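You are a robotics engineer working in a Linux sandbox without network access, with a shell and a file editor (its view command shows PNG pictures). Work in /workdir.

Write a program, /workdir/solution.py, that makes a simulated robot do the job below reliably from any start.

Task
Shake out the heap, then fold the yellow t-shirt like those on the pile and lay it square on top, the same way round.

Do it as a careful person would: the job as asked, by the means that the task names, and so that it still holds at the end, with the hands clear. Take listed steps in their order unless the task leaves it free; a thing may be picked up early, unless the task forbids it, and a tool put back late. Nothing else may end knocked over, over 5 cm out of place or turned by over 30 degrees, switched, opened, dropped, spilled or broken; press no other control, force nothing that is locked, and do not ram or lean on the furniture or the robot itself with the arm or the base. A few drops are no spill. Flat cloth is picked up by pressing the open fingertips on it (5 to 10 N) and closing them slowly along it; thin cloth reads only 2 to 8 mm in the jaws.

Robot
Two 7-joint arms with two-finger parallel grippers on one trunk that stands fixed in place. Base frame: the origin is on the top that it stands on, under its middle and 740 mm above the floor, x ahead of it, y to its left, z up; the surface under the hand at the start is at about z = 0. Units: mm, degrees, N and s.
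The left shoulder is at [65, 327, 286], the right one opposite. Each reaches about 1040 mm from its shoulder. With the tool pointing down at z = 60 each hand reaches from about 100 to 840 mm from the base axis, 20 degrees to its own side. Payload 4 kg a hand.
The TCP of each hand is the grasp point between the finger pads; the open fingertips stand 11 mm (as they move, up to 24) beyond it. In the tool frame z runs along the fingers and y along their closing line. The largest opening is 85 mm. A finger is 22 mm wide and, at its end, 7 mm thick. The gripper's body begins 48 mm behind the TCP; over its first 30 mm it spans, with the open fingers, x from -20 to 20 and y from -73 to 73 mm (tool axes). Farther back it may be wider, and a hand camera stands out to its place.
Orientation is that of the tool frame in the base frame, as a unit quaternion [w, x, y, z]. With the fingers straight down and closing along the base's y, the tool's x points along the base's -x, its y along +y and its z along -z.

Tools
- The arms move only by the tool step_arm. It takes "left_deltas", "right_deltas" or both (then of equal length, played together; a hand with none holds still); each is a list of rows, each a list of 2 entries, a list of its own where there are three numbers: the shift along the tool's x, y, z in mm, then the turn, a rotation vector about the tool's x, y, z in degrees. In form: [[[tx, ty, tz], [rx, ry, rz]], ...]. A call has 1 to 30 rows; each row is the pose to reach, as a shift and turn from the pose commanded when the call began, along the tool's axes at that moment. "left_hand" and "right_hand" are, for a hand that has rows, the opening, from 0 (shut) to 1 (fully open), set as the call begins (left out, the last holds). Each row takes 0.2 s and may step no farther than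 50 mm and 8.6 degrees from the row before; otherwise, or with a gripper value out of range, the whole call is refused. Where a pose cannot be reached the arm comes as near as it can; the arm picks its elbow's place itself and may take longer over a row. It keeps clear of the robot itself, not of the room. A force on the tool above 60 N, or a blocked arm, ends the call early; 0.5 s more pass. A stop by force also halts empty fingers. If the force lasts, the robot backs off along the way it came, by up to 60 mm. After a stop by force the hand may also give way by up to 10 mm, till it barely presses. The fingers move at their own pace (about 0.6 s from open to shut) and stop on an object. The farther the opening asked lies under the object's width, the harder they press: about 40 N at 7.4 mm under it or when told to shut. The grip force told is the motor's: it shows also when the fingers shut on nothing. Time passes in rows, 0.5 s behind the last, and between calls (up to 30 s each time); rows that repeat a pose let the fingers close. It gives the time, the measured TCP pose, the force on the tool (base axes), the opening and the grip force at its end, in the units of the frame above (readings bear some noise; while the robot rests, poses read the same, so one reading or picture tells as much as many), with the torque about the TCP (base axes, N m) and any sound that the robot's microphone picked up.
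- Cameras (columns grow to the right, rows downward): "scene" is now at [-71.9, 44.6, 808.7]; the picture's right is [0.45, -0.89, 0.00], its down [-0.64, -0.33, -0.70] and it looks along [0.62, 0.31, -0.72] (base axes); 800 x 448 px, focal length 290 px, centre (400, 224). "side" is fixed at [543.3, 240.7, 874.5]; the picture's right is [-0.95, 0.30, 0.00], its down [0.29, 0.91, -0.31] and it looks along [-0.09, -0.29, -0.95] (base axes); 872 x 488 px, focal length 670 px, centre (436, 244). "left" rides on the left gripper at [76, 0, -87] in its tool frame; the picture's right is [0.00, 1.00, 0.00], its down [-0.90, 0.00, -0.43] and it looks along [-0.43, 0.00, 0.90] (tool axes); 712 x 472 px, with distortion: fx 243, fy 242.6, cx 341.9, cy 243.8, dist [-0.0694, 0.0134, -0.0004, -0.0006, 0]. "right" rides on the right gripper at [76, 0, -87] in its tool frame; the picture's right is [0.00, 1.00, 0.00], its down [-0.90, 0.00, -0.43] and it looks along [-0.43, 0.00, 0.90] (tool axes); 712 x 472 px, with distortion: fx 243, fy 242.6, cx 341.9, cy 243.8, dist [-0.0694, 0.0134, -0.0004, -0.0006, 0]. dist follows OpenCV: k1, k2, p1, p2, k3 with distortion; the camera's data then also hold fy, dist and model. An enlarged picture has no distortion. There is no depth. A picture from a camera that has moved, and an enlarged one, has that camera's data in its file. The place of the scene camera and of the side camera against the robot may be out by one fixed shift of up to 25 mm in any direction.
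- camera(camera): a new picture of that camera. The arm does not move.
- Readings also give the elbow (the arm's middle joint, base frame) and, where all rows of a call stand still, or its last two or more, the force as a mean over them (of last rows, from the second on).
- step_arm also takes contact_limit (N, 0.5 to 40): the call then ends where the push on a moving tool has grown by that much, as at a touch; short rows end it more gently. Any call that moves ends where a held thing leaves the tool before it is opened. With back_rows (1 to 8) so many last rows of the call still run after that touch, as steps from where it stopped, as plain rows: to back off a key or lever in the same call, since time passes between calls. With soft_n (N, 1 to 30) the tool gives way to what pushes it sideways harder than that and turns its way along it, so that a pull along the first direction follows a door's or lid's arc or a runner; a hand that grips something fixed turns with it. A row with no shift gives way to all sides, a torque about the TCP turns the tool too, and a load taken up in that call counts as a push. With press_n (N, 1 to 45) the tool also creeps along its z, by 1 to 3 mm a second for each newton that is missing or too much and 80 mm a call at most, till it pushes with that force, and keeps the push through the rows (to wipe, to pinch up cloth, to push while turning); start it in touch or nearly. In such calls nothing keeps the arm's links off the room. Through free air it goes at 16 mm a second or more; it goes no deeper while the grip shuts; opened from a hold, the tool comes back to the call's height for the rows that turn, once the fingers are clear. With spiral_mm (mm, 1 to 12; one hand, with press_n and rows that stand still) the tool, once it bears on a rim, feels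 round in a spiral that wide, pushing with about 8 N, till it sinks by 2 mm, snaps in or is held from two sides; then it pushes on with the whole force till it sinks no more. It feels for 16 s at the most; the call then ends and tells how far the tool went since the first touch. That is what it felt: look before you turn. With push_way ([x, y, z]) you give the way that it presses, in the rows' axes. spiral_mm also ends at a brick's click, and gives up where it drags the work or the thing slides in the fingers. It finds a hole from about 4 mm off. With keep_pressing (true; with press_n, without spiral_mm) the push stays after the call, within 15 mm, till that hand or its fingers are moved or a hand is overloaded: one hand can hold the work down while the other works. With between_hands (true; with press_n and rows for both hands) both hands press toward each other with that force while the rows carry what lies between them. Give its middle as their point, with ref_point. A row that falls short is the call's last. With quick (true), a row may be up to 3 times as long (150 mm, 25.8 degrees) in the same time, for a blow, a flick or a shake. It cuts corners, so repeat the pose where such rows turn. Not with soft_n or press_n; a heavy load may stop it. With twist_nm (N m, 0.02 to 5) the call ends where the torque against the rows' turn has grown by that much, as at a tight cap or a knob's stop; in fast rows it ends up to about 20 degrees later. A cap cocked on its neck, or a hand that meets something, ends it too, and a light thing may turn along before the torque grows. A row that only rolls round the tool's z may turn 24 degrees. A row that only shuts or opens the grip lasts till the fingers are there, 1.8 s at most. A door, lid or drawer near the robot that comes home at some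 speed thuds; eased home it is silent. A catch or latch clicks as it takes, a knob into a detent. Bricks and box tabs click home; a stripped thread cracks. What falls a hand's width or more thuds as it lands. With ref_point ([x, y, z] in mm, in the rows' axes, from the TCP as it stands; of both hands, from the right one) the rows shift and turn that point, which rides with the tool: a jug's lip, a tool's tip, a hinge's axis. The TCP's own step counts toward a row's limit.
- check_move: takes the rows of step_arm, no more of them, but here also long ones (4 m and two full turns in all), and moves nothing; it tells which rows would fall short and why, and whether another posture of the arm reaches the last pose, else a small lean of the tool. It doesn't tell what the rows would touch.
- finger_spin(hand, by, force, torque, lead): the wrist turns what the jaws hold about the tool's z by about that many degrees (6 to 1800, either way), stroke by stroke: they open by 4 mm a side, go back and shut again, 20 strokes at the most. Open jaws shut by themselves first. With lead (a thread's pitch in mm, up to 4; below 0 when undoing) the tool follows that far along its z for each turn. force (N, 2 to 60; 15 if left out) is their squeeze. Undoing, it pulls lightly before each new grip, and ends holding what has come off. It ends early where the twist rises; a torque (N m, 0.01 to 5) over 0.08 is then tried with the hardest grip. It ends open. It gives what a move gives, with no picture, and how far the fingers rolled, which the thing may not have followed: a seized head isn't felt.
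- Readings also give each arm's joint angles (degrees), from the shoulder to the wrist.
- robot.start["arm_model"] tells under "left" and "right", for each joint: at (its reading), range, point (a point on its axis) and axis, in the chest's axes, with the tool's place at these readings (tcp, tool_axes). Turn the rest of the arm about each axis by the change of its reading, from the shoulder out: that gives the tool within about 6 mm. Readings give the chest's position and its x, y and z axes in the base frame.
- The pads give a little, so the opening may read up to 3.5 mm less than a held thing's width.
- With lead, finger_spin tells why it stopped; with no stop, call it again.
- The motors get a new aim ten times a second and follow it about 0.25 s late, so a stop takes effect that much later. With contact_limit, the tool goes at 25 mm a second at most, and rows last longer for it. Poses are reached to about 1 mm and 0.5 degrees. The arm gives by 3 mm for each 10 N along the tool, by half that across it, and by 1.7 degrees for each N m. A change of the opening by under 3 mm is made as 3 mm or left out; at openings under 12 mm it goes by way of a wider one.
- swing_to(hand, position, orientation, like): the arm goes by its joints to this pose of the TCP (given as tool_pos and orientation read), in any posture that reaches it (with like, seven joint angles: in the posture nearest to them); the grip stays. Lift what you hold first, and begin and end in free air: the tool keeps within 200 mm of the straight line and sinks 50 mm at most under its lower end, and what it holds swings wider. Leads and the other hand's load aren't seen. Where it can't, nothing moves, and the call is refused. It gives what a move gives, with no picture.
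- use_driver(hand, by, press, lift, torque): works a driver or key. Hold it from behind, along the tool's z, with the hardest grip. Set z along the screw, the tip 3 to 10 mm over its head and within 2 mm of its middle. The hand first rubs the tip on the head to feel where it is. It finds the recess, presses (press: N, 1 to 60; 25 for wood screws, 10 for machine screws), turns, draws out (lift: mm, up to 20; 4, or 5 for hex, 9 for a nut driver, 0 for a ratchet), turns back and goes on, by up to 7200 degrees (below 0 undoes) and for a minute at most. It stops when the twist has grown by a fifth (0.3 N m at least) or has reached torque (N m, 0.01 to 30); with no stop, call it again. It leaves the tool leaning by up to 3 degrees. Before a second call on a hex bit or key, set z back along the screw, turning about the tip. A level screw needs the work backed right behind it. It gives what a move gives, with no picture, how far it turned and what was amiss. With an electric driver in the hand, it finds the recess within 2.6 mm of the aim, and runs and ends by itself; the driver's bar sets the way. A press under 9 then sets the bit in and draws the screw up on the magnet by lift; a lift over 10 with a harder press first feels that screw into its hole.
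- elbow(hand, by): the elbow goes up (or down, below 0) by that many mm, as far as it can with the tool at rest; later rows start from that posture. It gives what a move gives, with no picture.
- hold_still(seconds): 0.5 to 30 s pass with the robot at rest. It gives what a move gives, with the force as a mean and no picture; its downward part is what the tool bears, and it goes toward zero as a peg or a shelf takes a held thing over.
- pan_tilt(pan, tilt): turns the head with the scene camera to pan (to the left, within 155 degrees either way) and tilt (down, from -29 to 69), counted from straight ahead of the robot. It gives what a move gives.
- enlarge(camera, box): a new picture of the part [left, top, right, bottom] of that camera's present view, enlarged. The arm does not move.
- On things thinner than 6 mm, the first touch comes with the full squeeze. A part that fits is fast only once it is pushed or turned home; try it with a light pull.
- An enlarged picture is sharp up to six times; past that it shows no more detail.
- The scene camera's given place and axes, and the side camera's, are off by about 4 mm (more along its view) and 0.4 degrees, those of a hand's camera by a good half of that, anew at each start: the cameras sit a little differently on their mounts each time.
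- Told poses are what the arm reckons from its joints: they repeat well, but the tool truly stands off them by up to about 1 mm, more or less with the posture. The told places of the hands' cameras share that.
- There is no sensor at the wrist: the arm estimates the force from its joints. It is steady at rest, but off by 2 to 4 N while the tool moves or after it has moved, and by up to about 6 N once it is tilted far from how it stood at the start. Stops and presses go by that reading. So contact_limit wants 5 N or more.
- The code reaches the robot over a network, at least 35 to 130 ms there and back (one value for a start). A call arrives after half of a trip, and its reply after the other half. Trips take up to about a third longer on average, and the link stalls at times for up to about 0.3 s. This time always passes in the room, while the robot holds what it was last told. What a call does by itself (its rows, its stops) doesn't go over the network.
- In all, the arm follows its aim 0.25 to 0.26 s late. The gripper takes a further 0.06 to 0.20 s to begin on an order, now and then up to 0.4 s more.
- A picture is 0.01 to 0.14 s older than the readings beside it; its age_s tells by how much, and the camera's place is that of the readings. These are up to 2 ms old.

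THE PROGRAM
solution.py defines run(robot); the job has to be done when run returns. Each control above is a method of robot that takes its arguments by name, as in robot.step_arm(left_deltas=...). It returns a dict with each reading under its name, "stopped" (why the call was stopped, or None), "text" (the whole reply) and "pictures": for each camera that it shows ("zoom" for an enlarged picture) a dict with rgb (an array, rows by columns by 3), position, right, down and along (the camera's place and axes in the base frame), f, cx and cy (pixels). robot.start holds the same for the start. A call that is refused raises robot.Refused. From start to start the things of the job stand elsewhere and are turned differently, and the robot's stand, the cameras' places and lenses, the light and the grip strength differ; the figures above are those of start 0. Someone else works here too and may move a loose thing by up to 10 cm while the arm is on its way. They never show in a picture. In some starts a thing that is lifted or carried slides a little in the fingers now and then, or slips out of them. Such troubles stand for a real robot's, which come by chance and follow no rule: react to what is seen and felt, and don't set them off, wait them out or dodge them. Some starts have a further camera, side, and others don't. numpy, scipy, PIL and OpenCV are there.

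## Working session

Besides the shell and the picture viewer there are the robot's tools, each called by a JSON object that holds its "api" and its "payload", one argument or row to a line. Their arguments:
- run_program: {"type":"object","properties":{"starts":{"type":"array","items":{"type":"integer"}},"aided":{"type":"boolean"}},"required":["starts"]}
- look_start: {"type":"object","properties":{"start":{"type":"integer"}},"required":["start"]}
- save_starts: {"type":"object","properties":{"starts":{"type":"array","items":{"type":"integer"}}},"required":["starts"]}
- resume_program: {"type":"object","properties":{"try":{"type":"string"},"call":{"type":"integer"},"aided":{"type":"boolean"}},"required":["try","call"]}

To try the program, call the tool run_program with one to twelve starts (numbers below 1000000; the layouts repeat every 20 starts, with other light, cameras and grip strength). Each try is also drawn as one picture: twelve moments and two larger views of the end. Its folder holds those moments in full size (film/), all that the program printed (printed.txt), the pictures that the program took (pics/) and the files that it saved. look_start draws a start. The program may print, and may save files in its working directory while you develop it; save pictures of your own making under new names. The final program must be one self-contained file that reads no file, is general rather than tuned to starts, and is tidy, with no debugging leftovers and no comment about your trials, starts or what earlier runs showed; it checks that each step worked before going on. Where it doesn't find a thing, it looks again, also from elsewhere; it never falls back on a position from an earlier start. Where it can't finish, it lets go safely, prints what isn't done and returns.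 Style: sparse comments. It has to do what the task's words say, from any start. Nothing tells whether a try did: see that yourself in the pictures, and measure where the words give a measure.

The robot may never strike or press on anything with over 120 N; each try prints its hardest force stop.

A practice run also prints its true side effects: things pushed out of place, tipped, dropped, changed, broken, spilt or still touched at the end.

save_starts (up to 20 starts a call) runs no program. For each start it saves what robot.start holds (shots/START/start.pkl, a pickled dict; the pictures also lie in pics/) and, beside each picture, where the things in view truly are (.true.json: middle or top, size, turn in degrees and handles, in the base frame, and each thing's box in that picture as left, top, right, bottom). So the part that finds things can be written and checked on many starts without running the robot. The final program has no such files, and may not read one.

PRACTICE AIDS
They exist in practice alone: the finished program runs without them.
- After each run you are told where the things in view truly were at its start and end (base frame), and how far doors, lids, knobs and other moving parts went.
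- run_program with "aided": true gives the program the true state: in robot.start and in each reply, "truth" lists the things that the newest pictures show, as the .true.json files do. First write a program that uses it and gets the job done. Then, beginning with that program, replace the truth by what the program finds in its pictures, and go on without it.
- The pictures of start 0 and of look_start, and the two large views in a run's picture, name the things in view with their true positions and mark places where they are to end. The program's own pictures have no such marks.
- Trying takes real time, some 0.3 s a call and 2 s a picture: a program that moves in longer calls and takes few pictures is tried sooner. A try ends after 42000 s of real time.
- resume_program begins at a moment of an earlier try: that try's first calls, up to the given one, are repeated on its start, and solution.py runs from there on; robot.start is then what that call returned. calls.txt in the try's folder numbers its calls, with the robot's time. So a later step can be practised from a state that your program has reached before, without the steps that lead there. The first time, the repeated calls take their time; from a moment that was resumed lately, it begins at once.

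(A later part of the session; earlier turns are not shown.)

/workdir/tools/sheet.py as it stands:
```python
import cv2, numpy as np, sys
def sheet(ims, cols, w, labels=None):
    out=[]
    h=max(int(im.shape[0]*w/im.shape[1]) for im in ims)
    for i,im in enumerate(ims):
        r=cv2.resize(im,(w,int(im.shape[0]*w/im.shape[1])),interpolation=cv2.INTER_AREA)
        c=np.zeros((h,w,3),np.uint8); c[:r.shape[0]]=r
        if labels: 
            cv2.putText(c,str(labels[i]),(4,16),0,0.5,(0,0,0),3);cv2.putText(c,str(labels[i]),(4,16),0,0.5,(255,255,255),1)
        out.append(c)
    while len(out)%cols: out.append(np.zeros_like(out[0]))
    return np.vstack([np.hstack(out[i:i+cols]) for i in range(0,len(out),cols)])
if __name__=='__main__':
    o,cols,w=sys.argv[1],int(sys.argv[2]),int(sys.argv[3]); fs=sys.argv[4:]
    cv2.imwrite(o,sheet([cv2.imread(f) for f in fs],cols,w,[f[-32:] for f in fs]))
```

View /tmp/v.png

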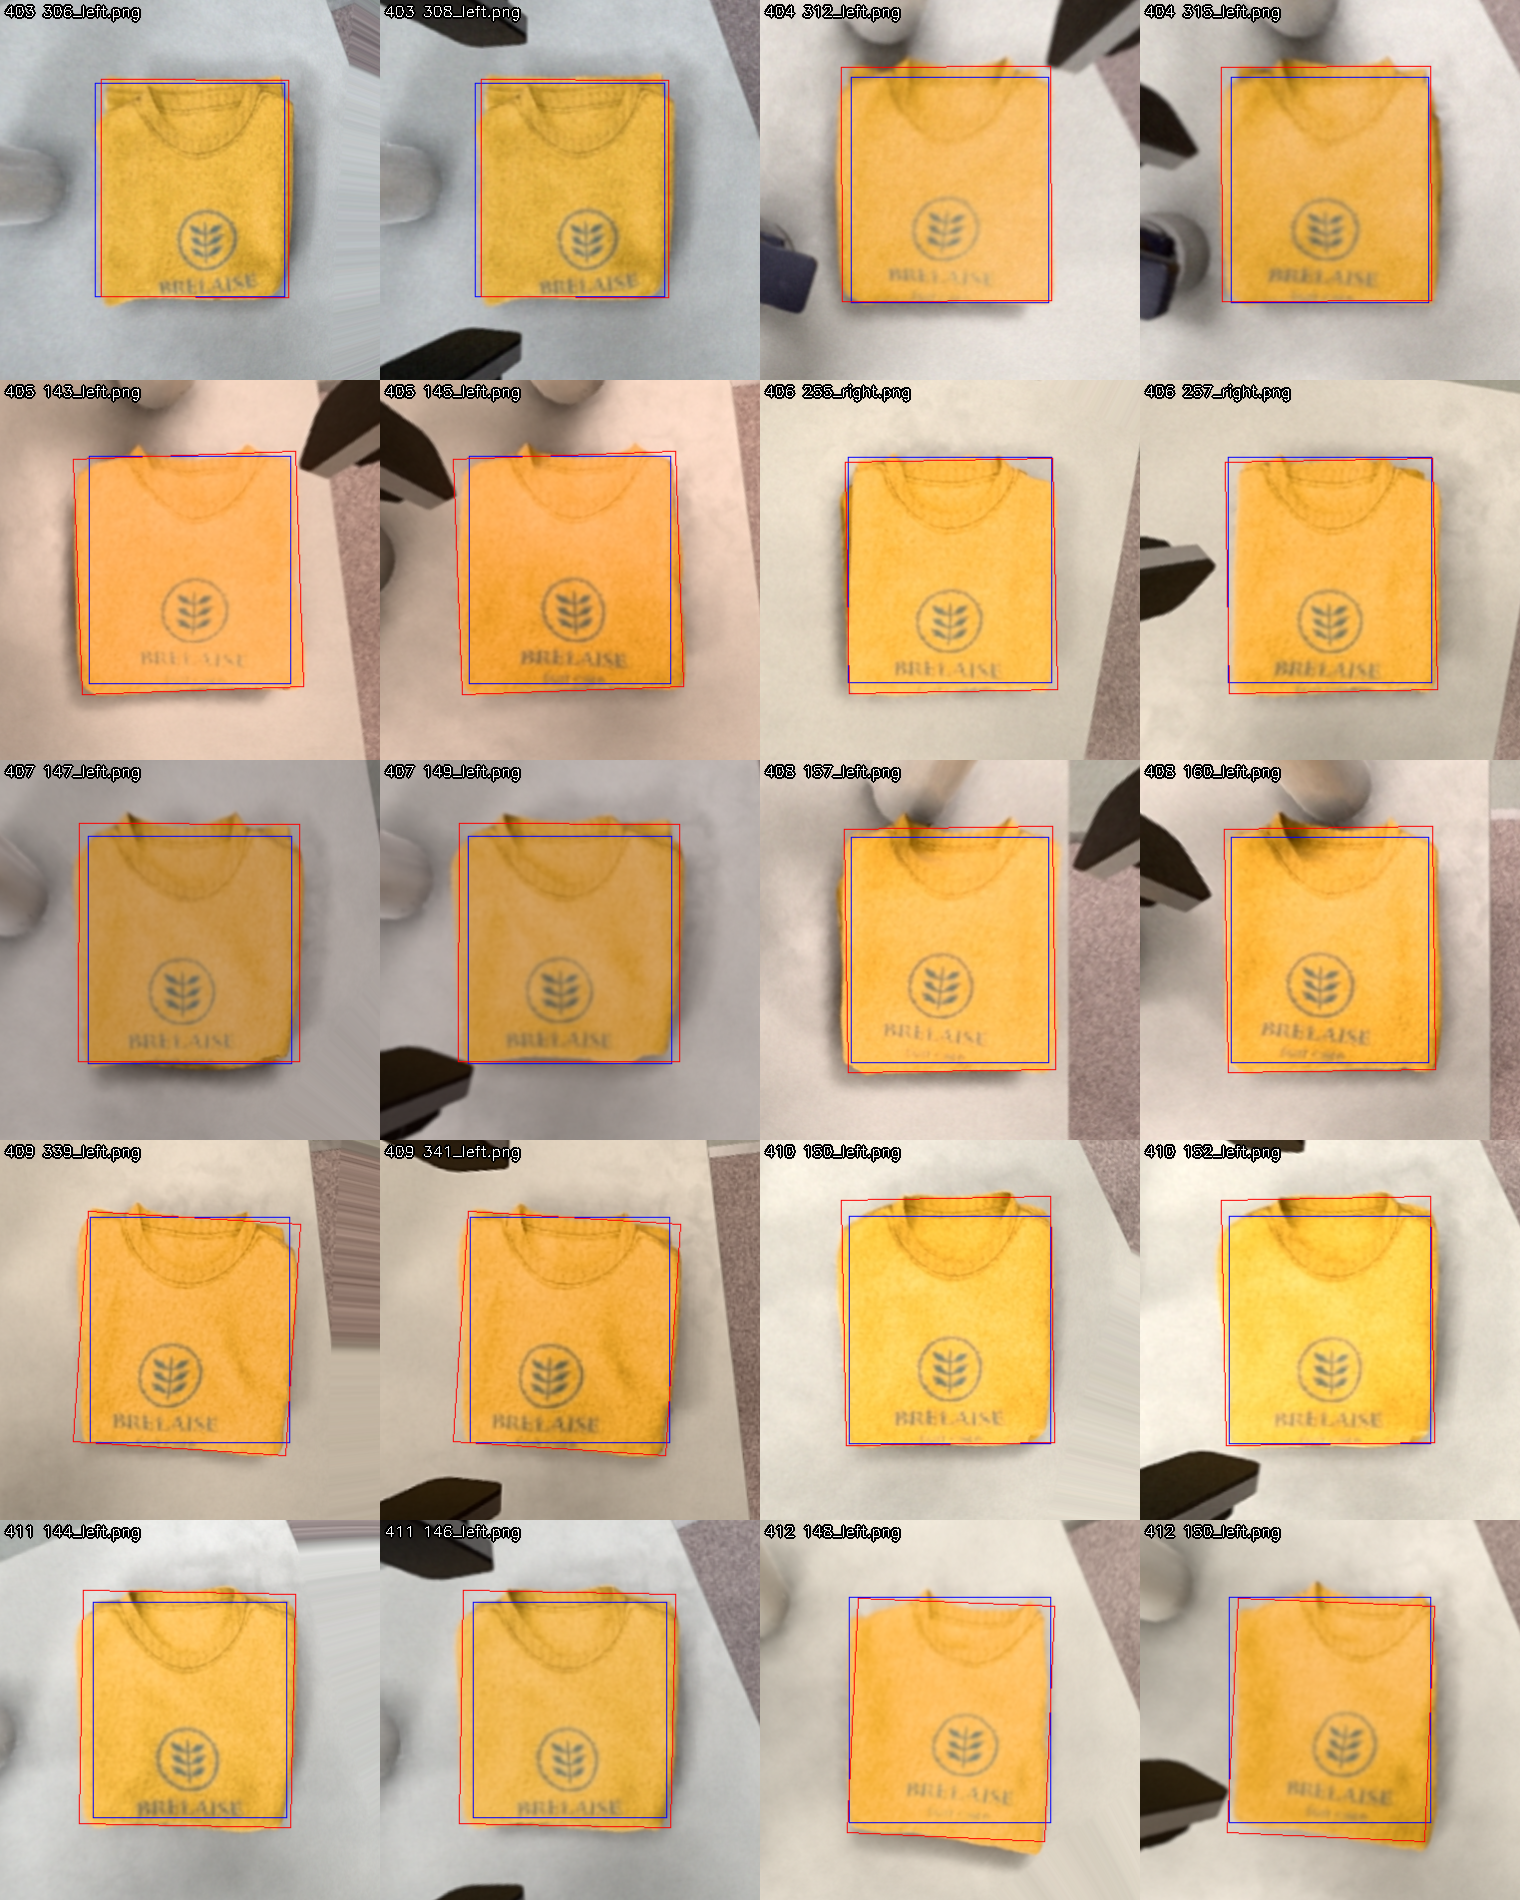

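View /tmp/t.png

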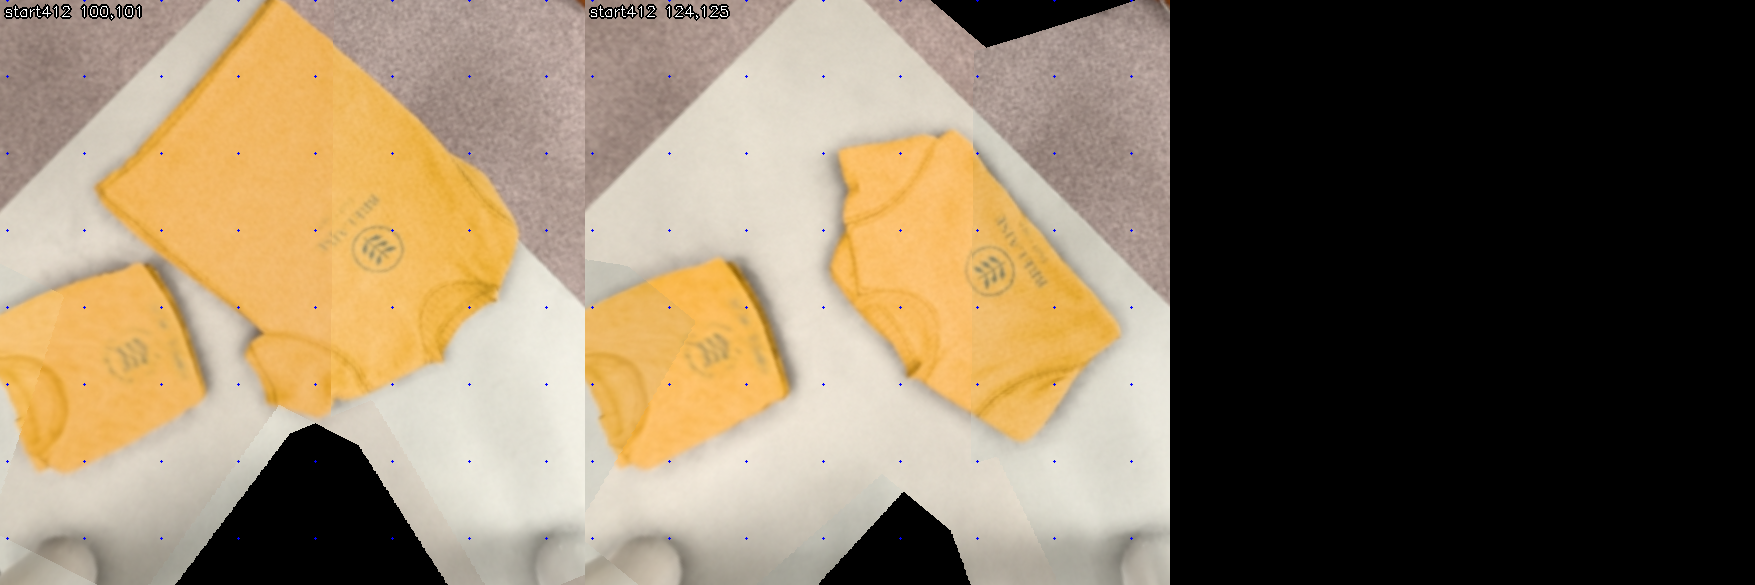

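```bash
cd /workdir; for d in runs/02[34]_start4*; do echo "== $d"; cut -d' ' -f4- $d/calls.txt | sort | uniq -c | tr '\n' ';'; echo; done; ls runs/023_start404/pics | grep -c png; ls runs/023_start404/pics/*.json | head -3; cat $(ls runs/023_start404/pics/*.json | sed -n 12p) | head -c 600; echo; python3 tools/tops.py /tmp/t404.png 023_start404 all 023_start406 all 024_start409 all cols=5 c=450,0 h=450 r=2.6
```

```text
== runs/023_start403
     38 camera;      7 elbow;      1 pan_tilt;    220 step_arm;      2 swing_to;
== runs/023_start404
     35 camera;     11 elbow;      1 pan_tilt;    225 step_arm;      2 swing_to;
== runs/023_start405
     19 camera;      1 elbow;      1 pan_tilt;     97 step_arm;      2 swing_to;
== runs/023_start406
     30 camera;      9 elbow;      1 pan_tilt;    177 step_arm;      4 swing_to;
== runs/024_start407
     19 camera;      5 elbow;      1 pan_tilt;     97 step_arm;      2 swing_to;
== runs/024_start408
     20 camera;      7 elbow;      1 pan_tilt;    103 step_arm;      2 swing_to;
== runs/024_start409
     39 camera;     12 elbow;      1 pan_tilt;    245 step_arm;      2 swing_to;
== runs/024_start410
     19 camera;      6 elbow;      1 pan_tilt;     98 step_arm;      2 swing_to;
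== runs/024_start411
     19 camera;      3 elbow;      1 pan_tilt;     97 step_arm;      2 swing_to;
== runs/024_start412
     19 camera;      3 elbow;      1 pan_tilt;     99 step_arm;      2 swing_to;
39
runs/023_start404/pics/000_left.json
runs/023_start404/pics/000_right.json
runs/023_start404/pics/000_scene.json
{"position": [410.4, -7.5, 404.4], "right": [-0.6928, -0.721, -0.0027], "down": [-0.7017, 0.6733, 0.2331], "along": [-0.1662, 0.1634, -0.9725], "f": 243.0, "cx": 341.9, "cy": 243.8, "fy": 242.6, "dist": [-0.0694, 0.0134, -0.0004, -0.0006, 0], "model": "radial", "age_s": 0.025}
```

View /workdir/runs/023_start404/film.png

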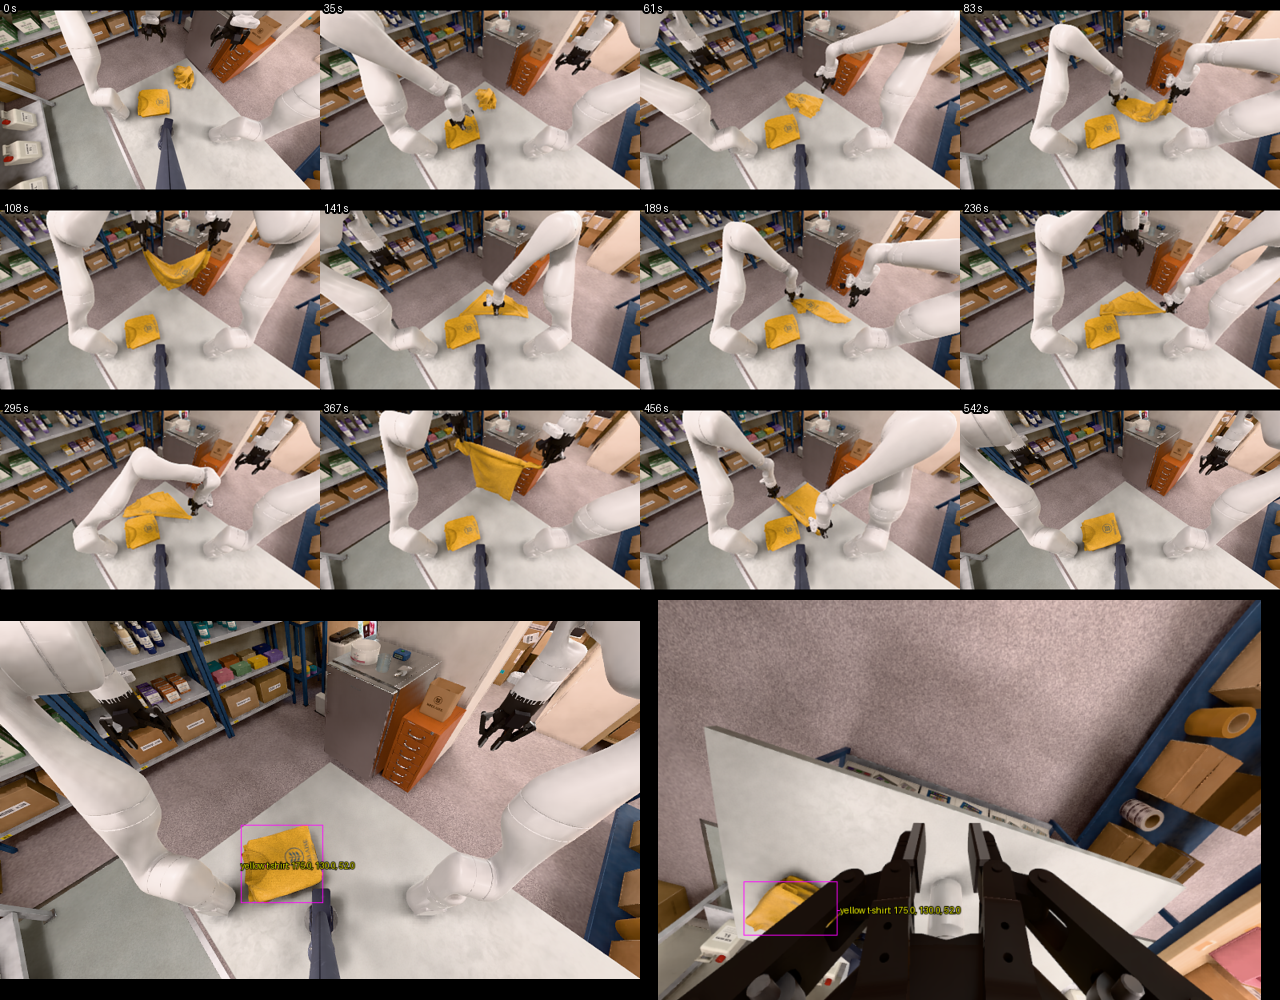

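View /workdir/runs/023_start406/film.png

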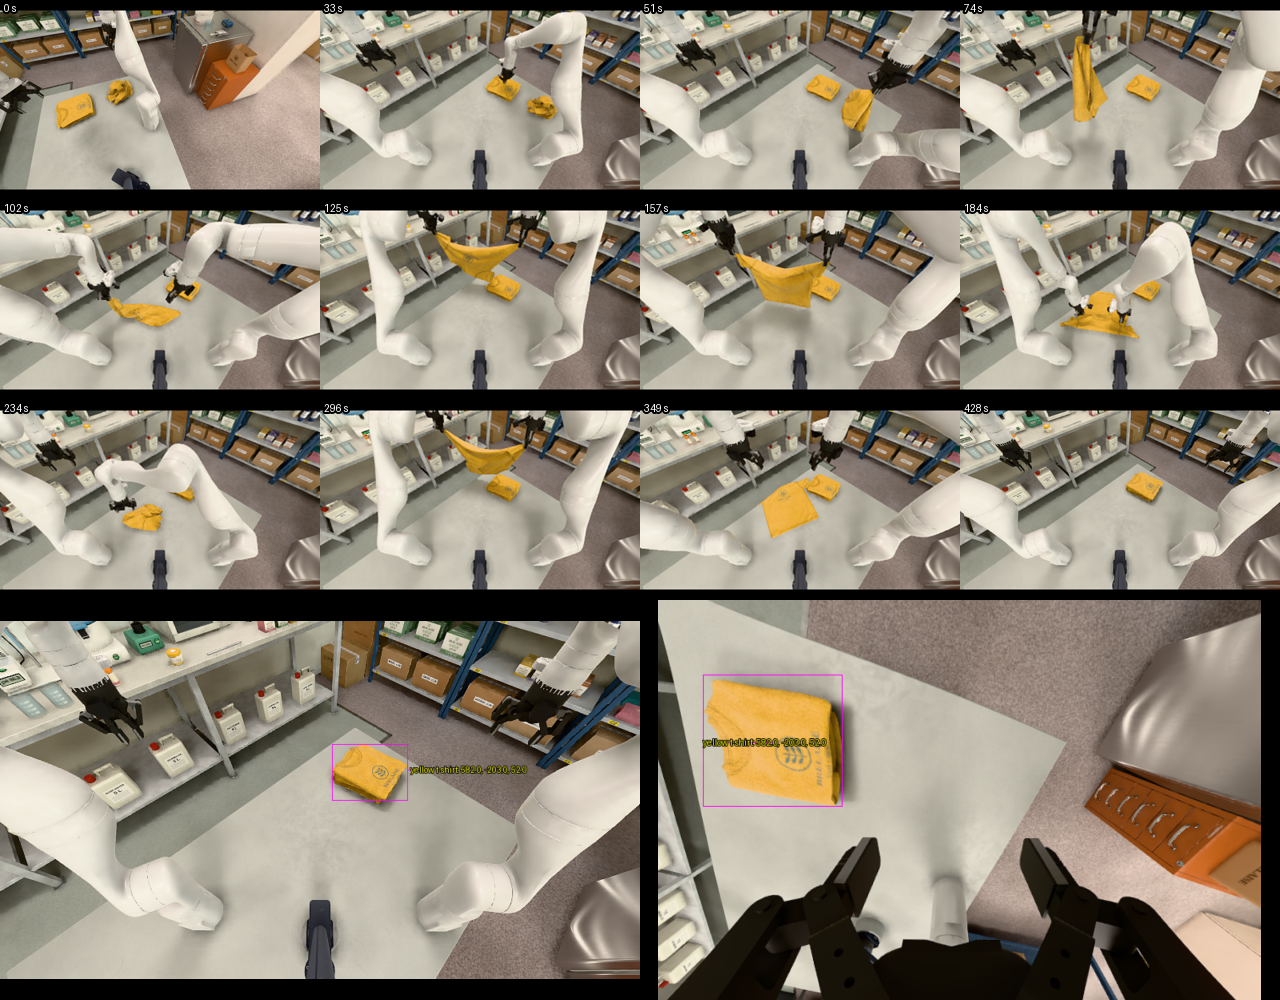

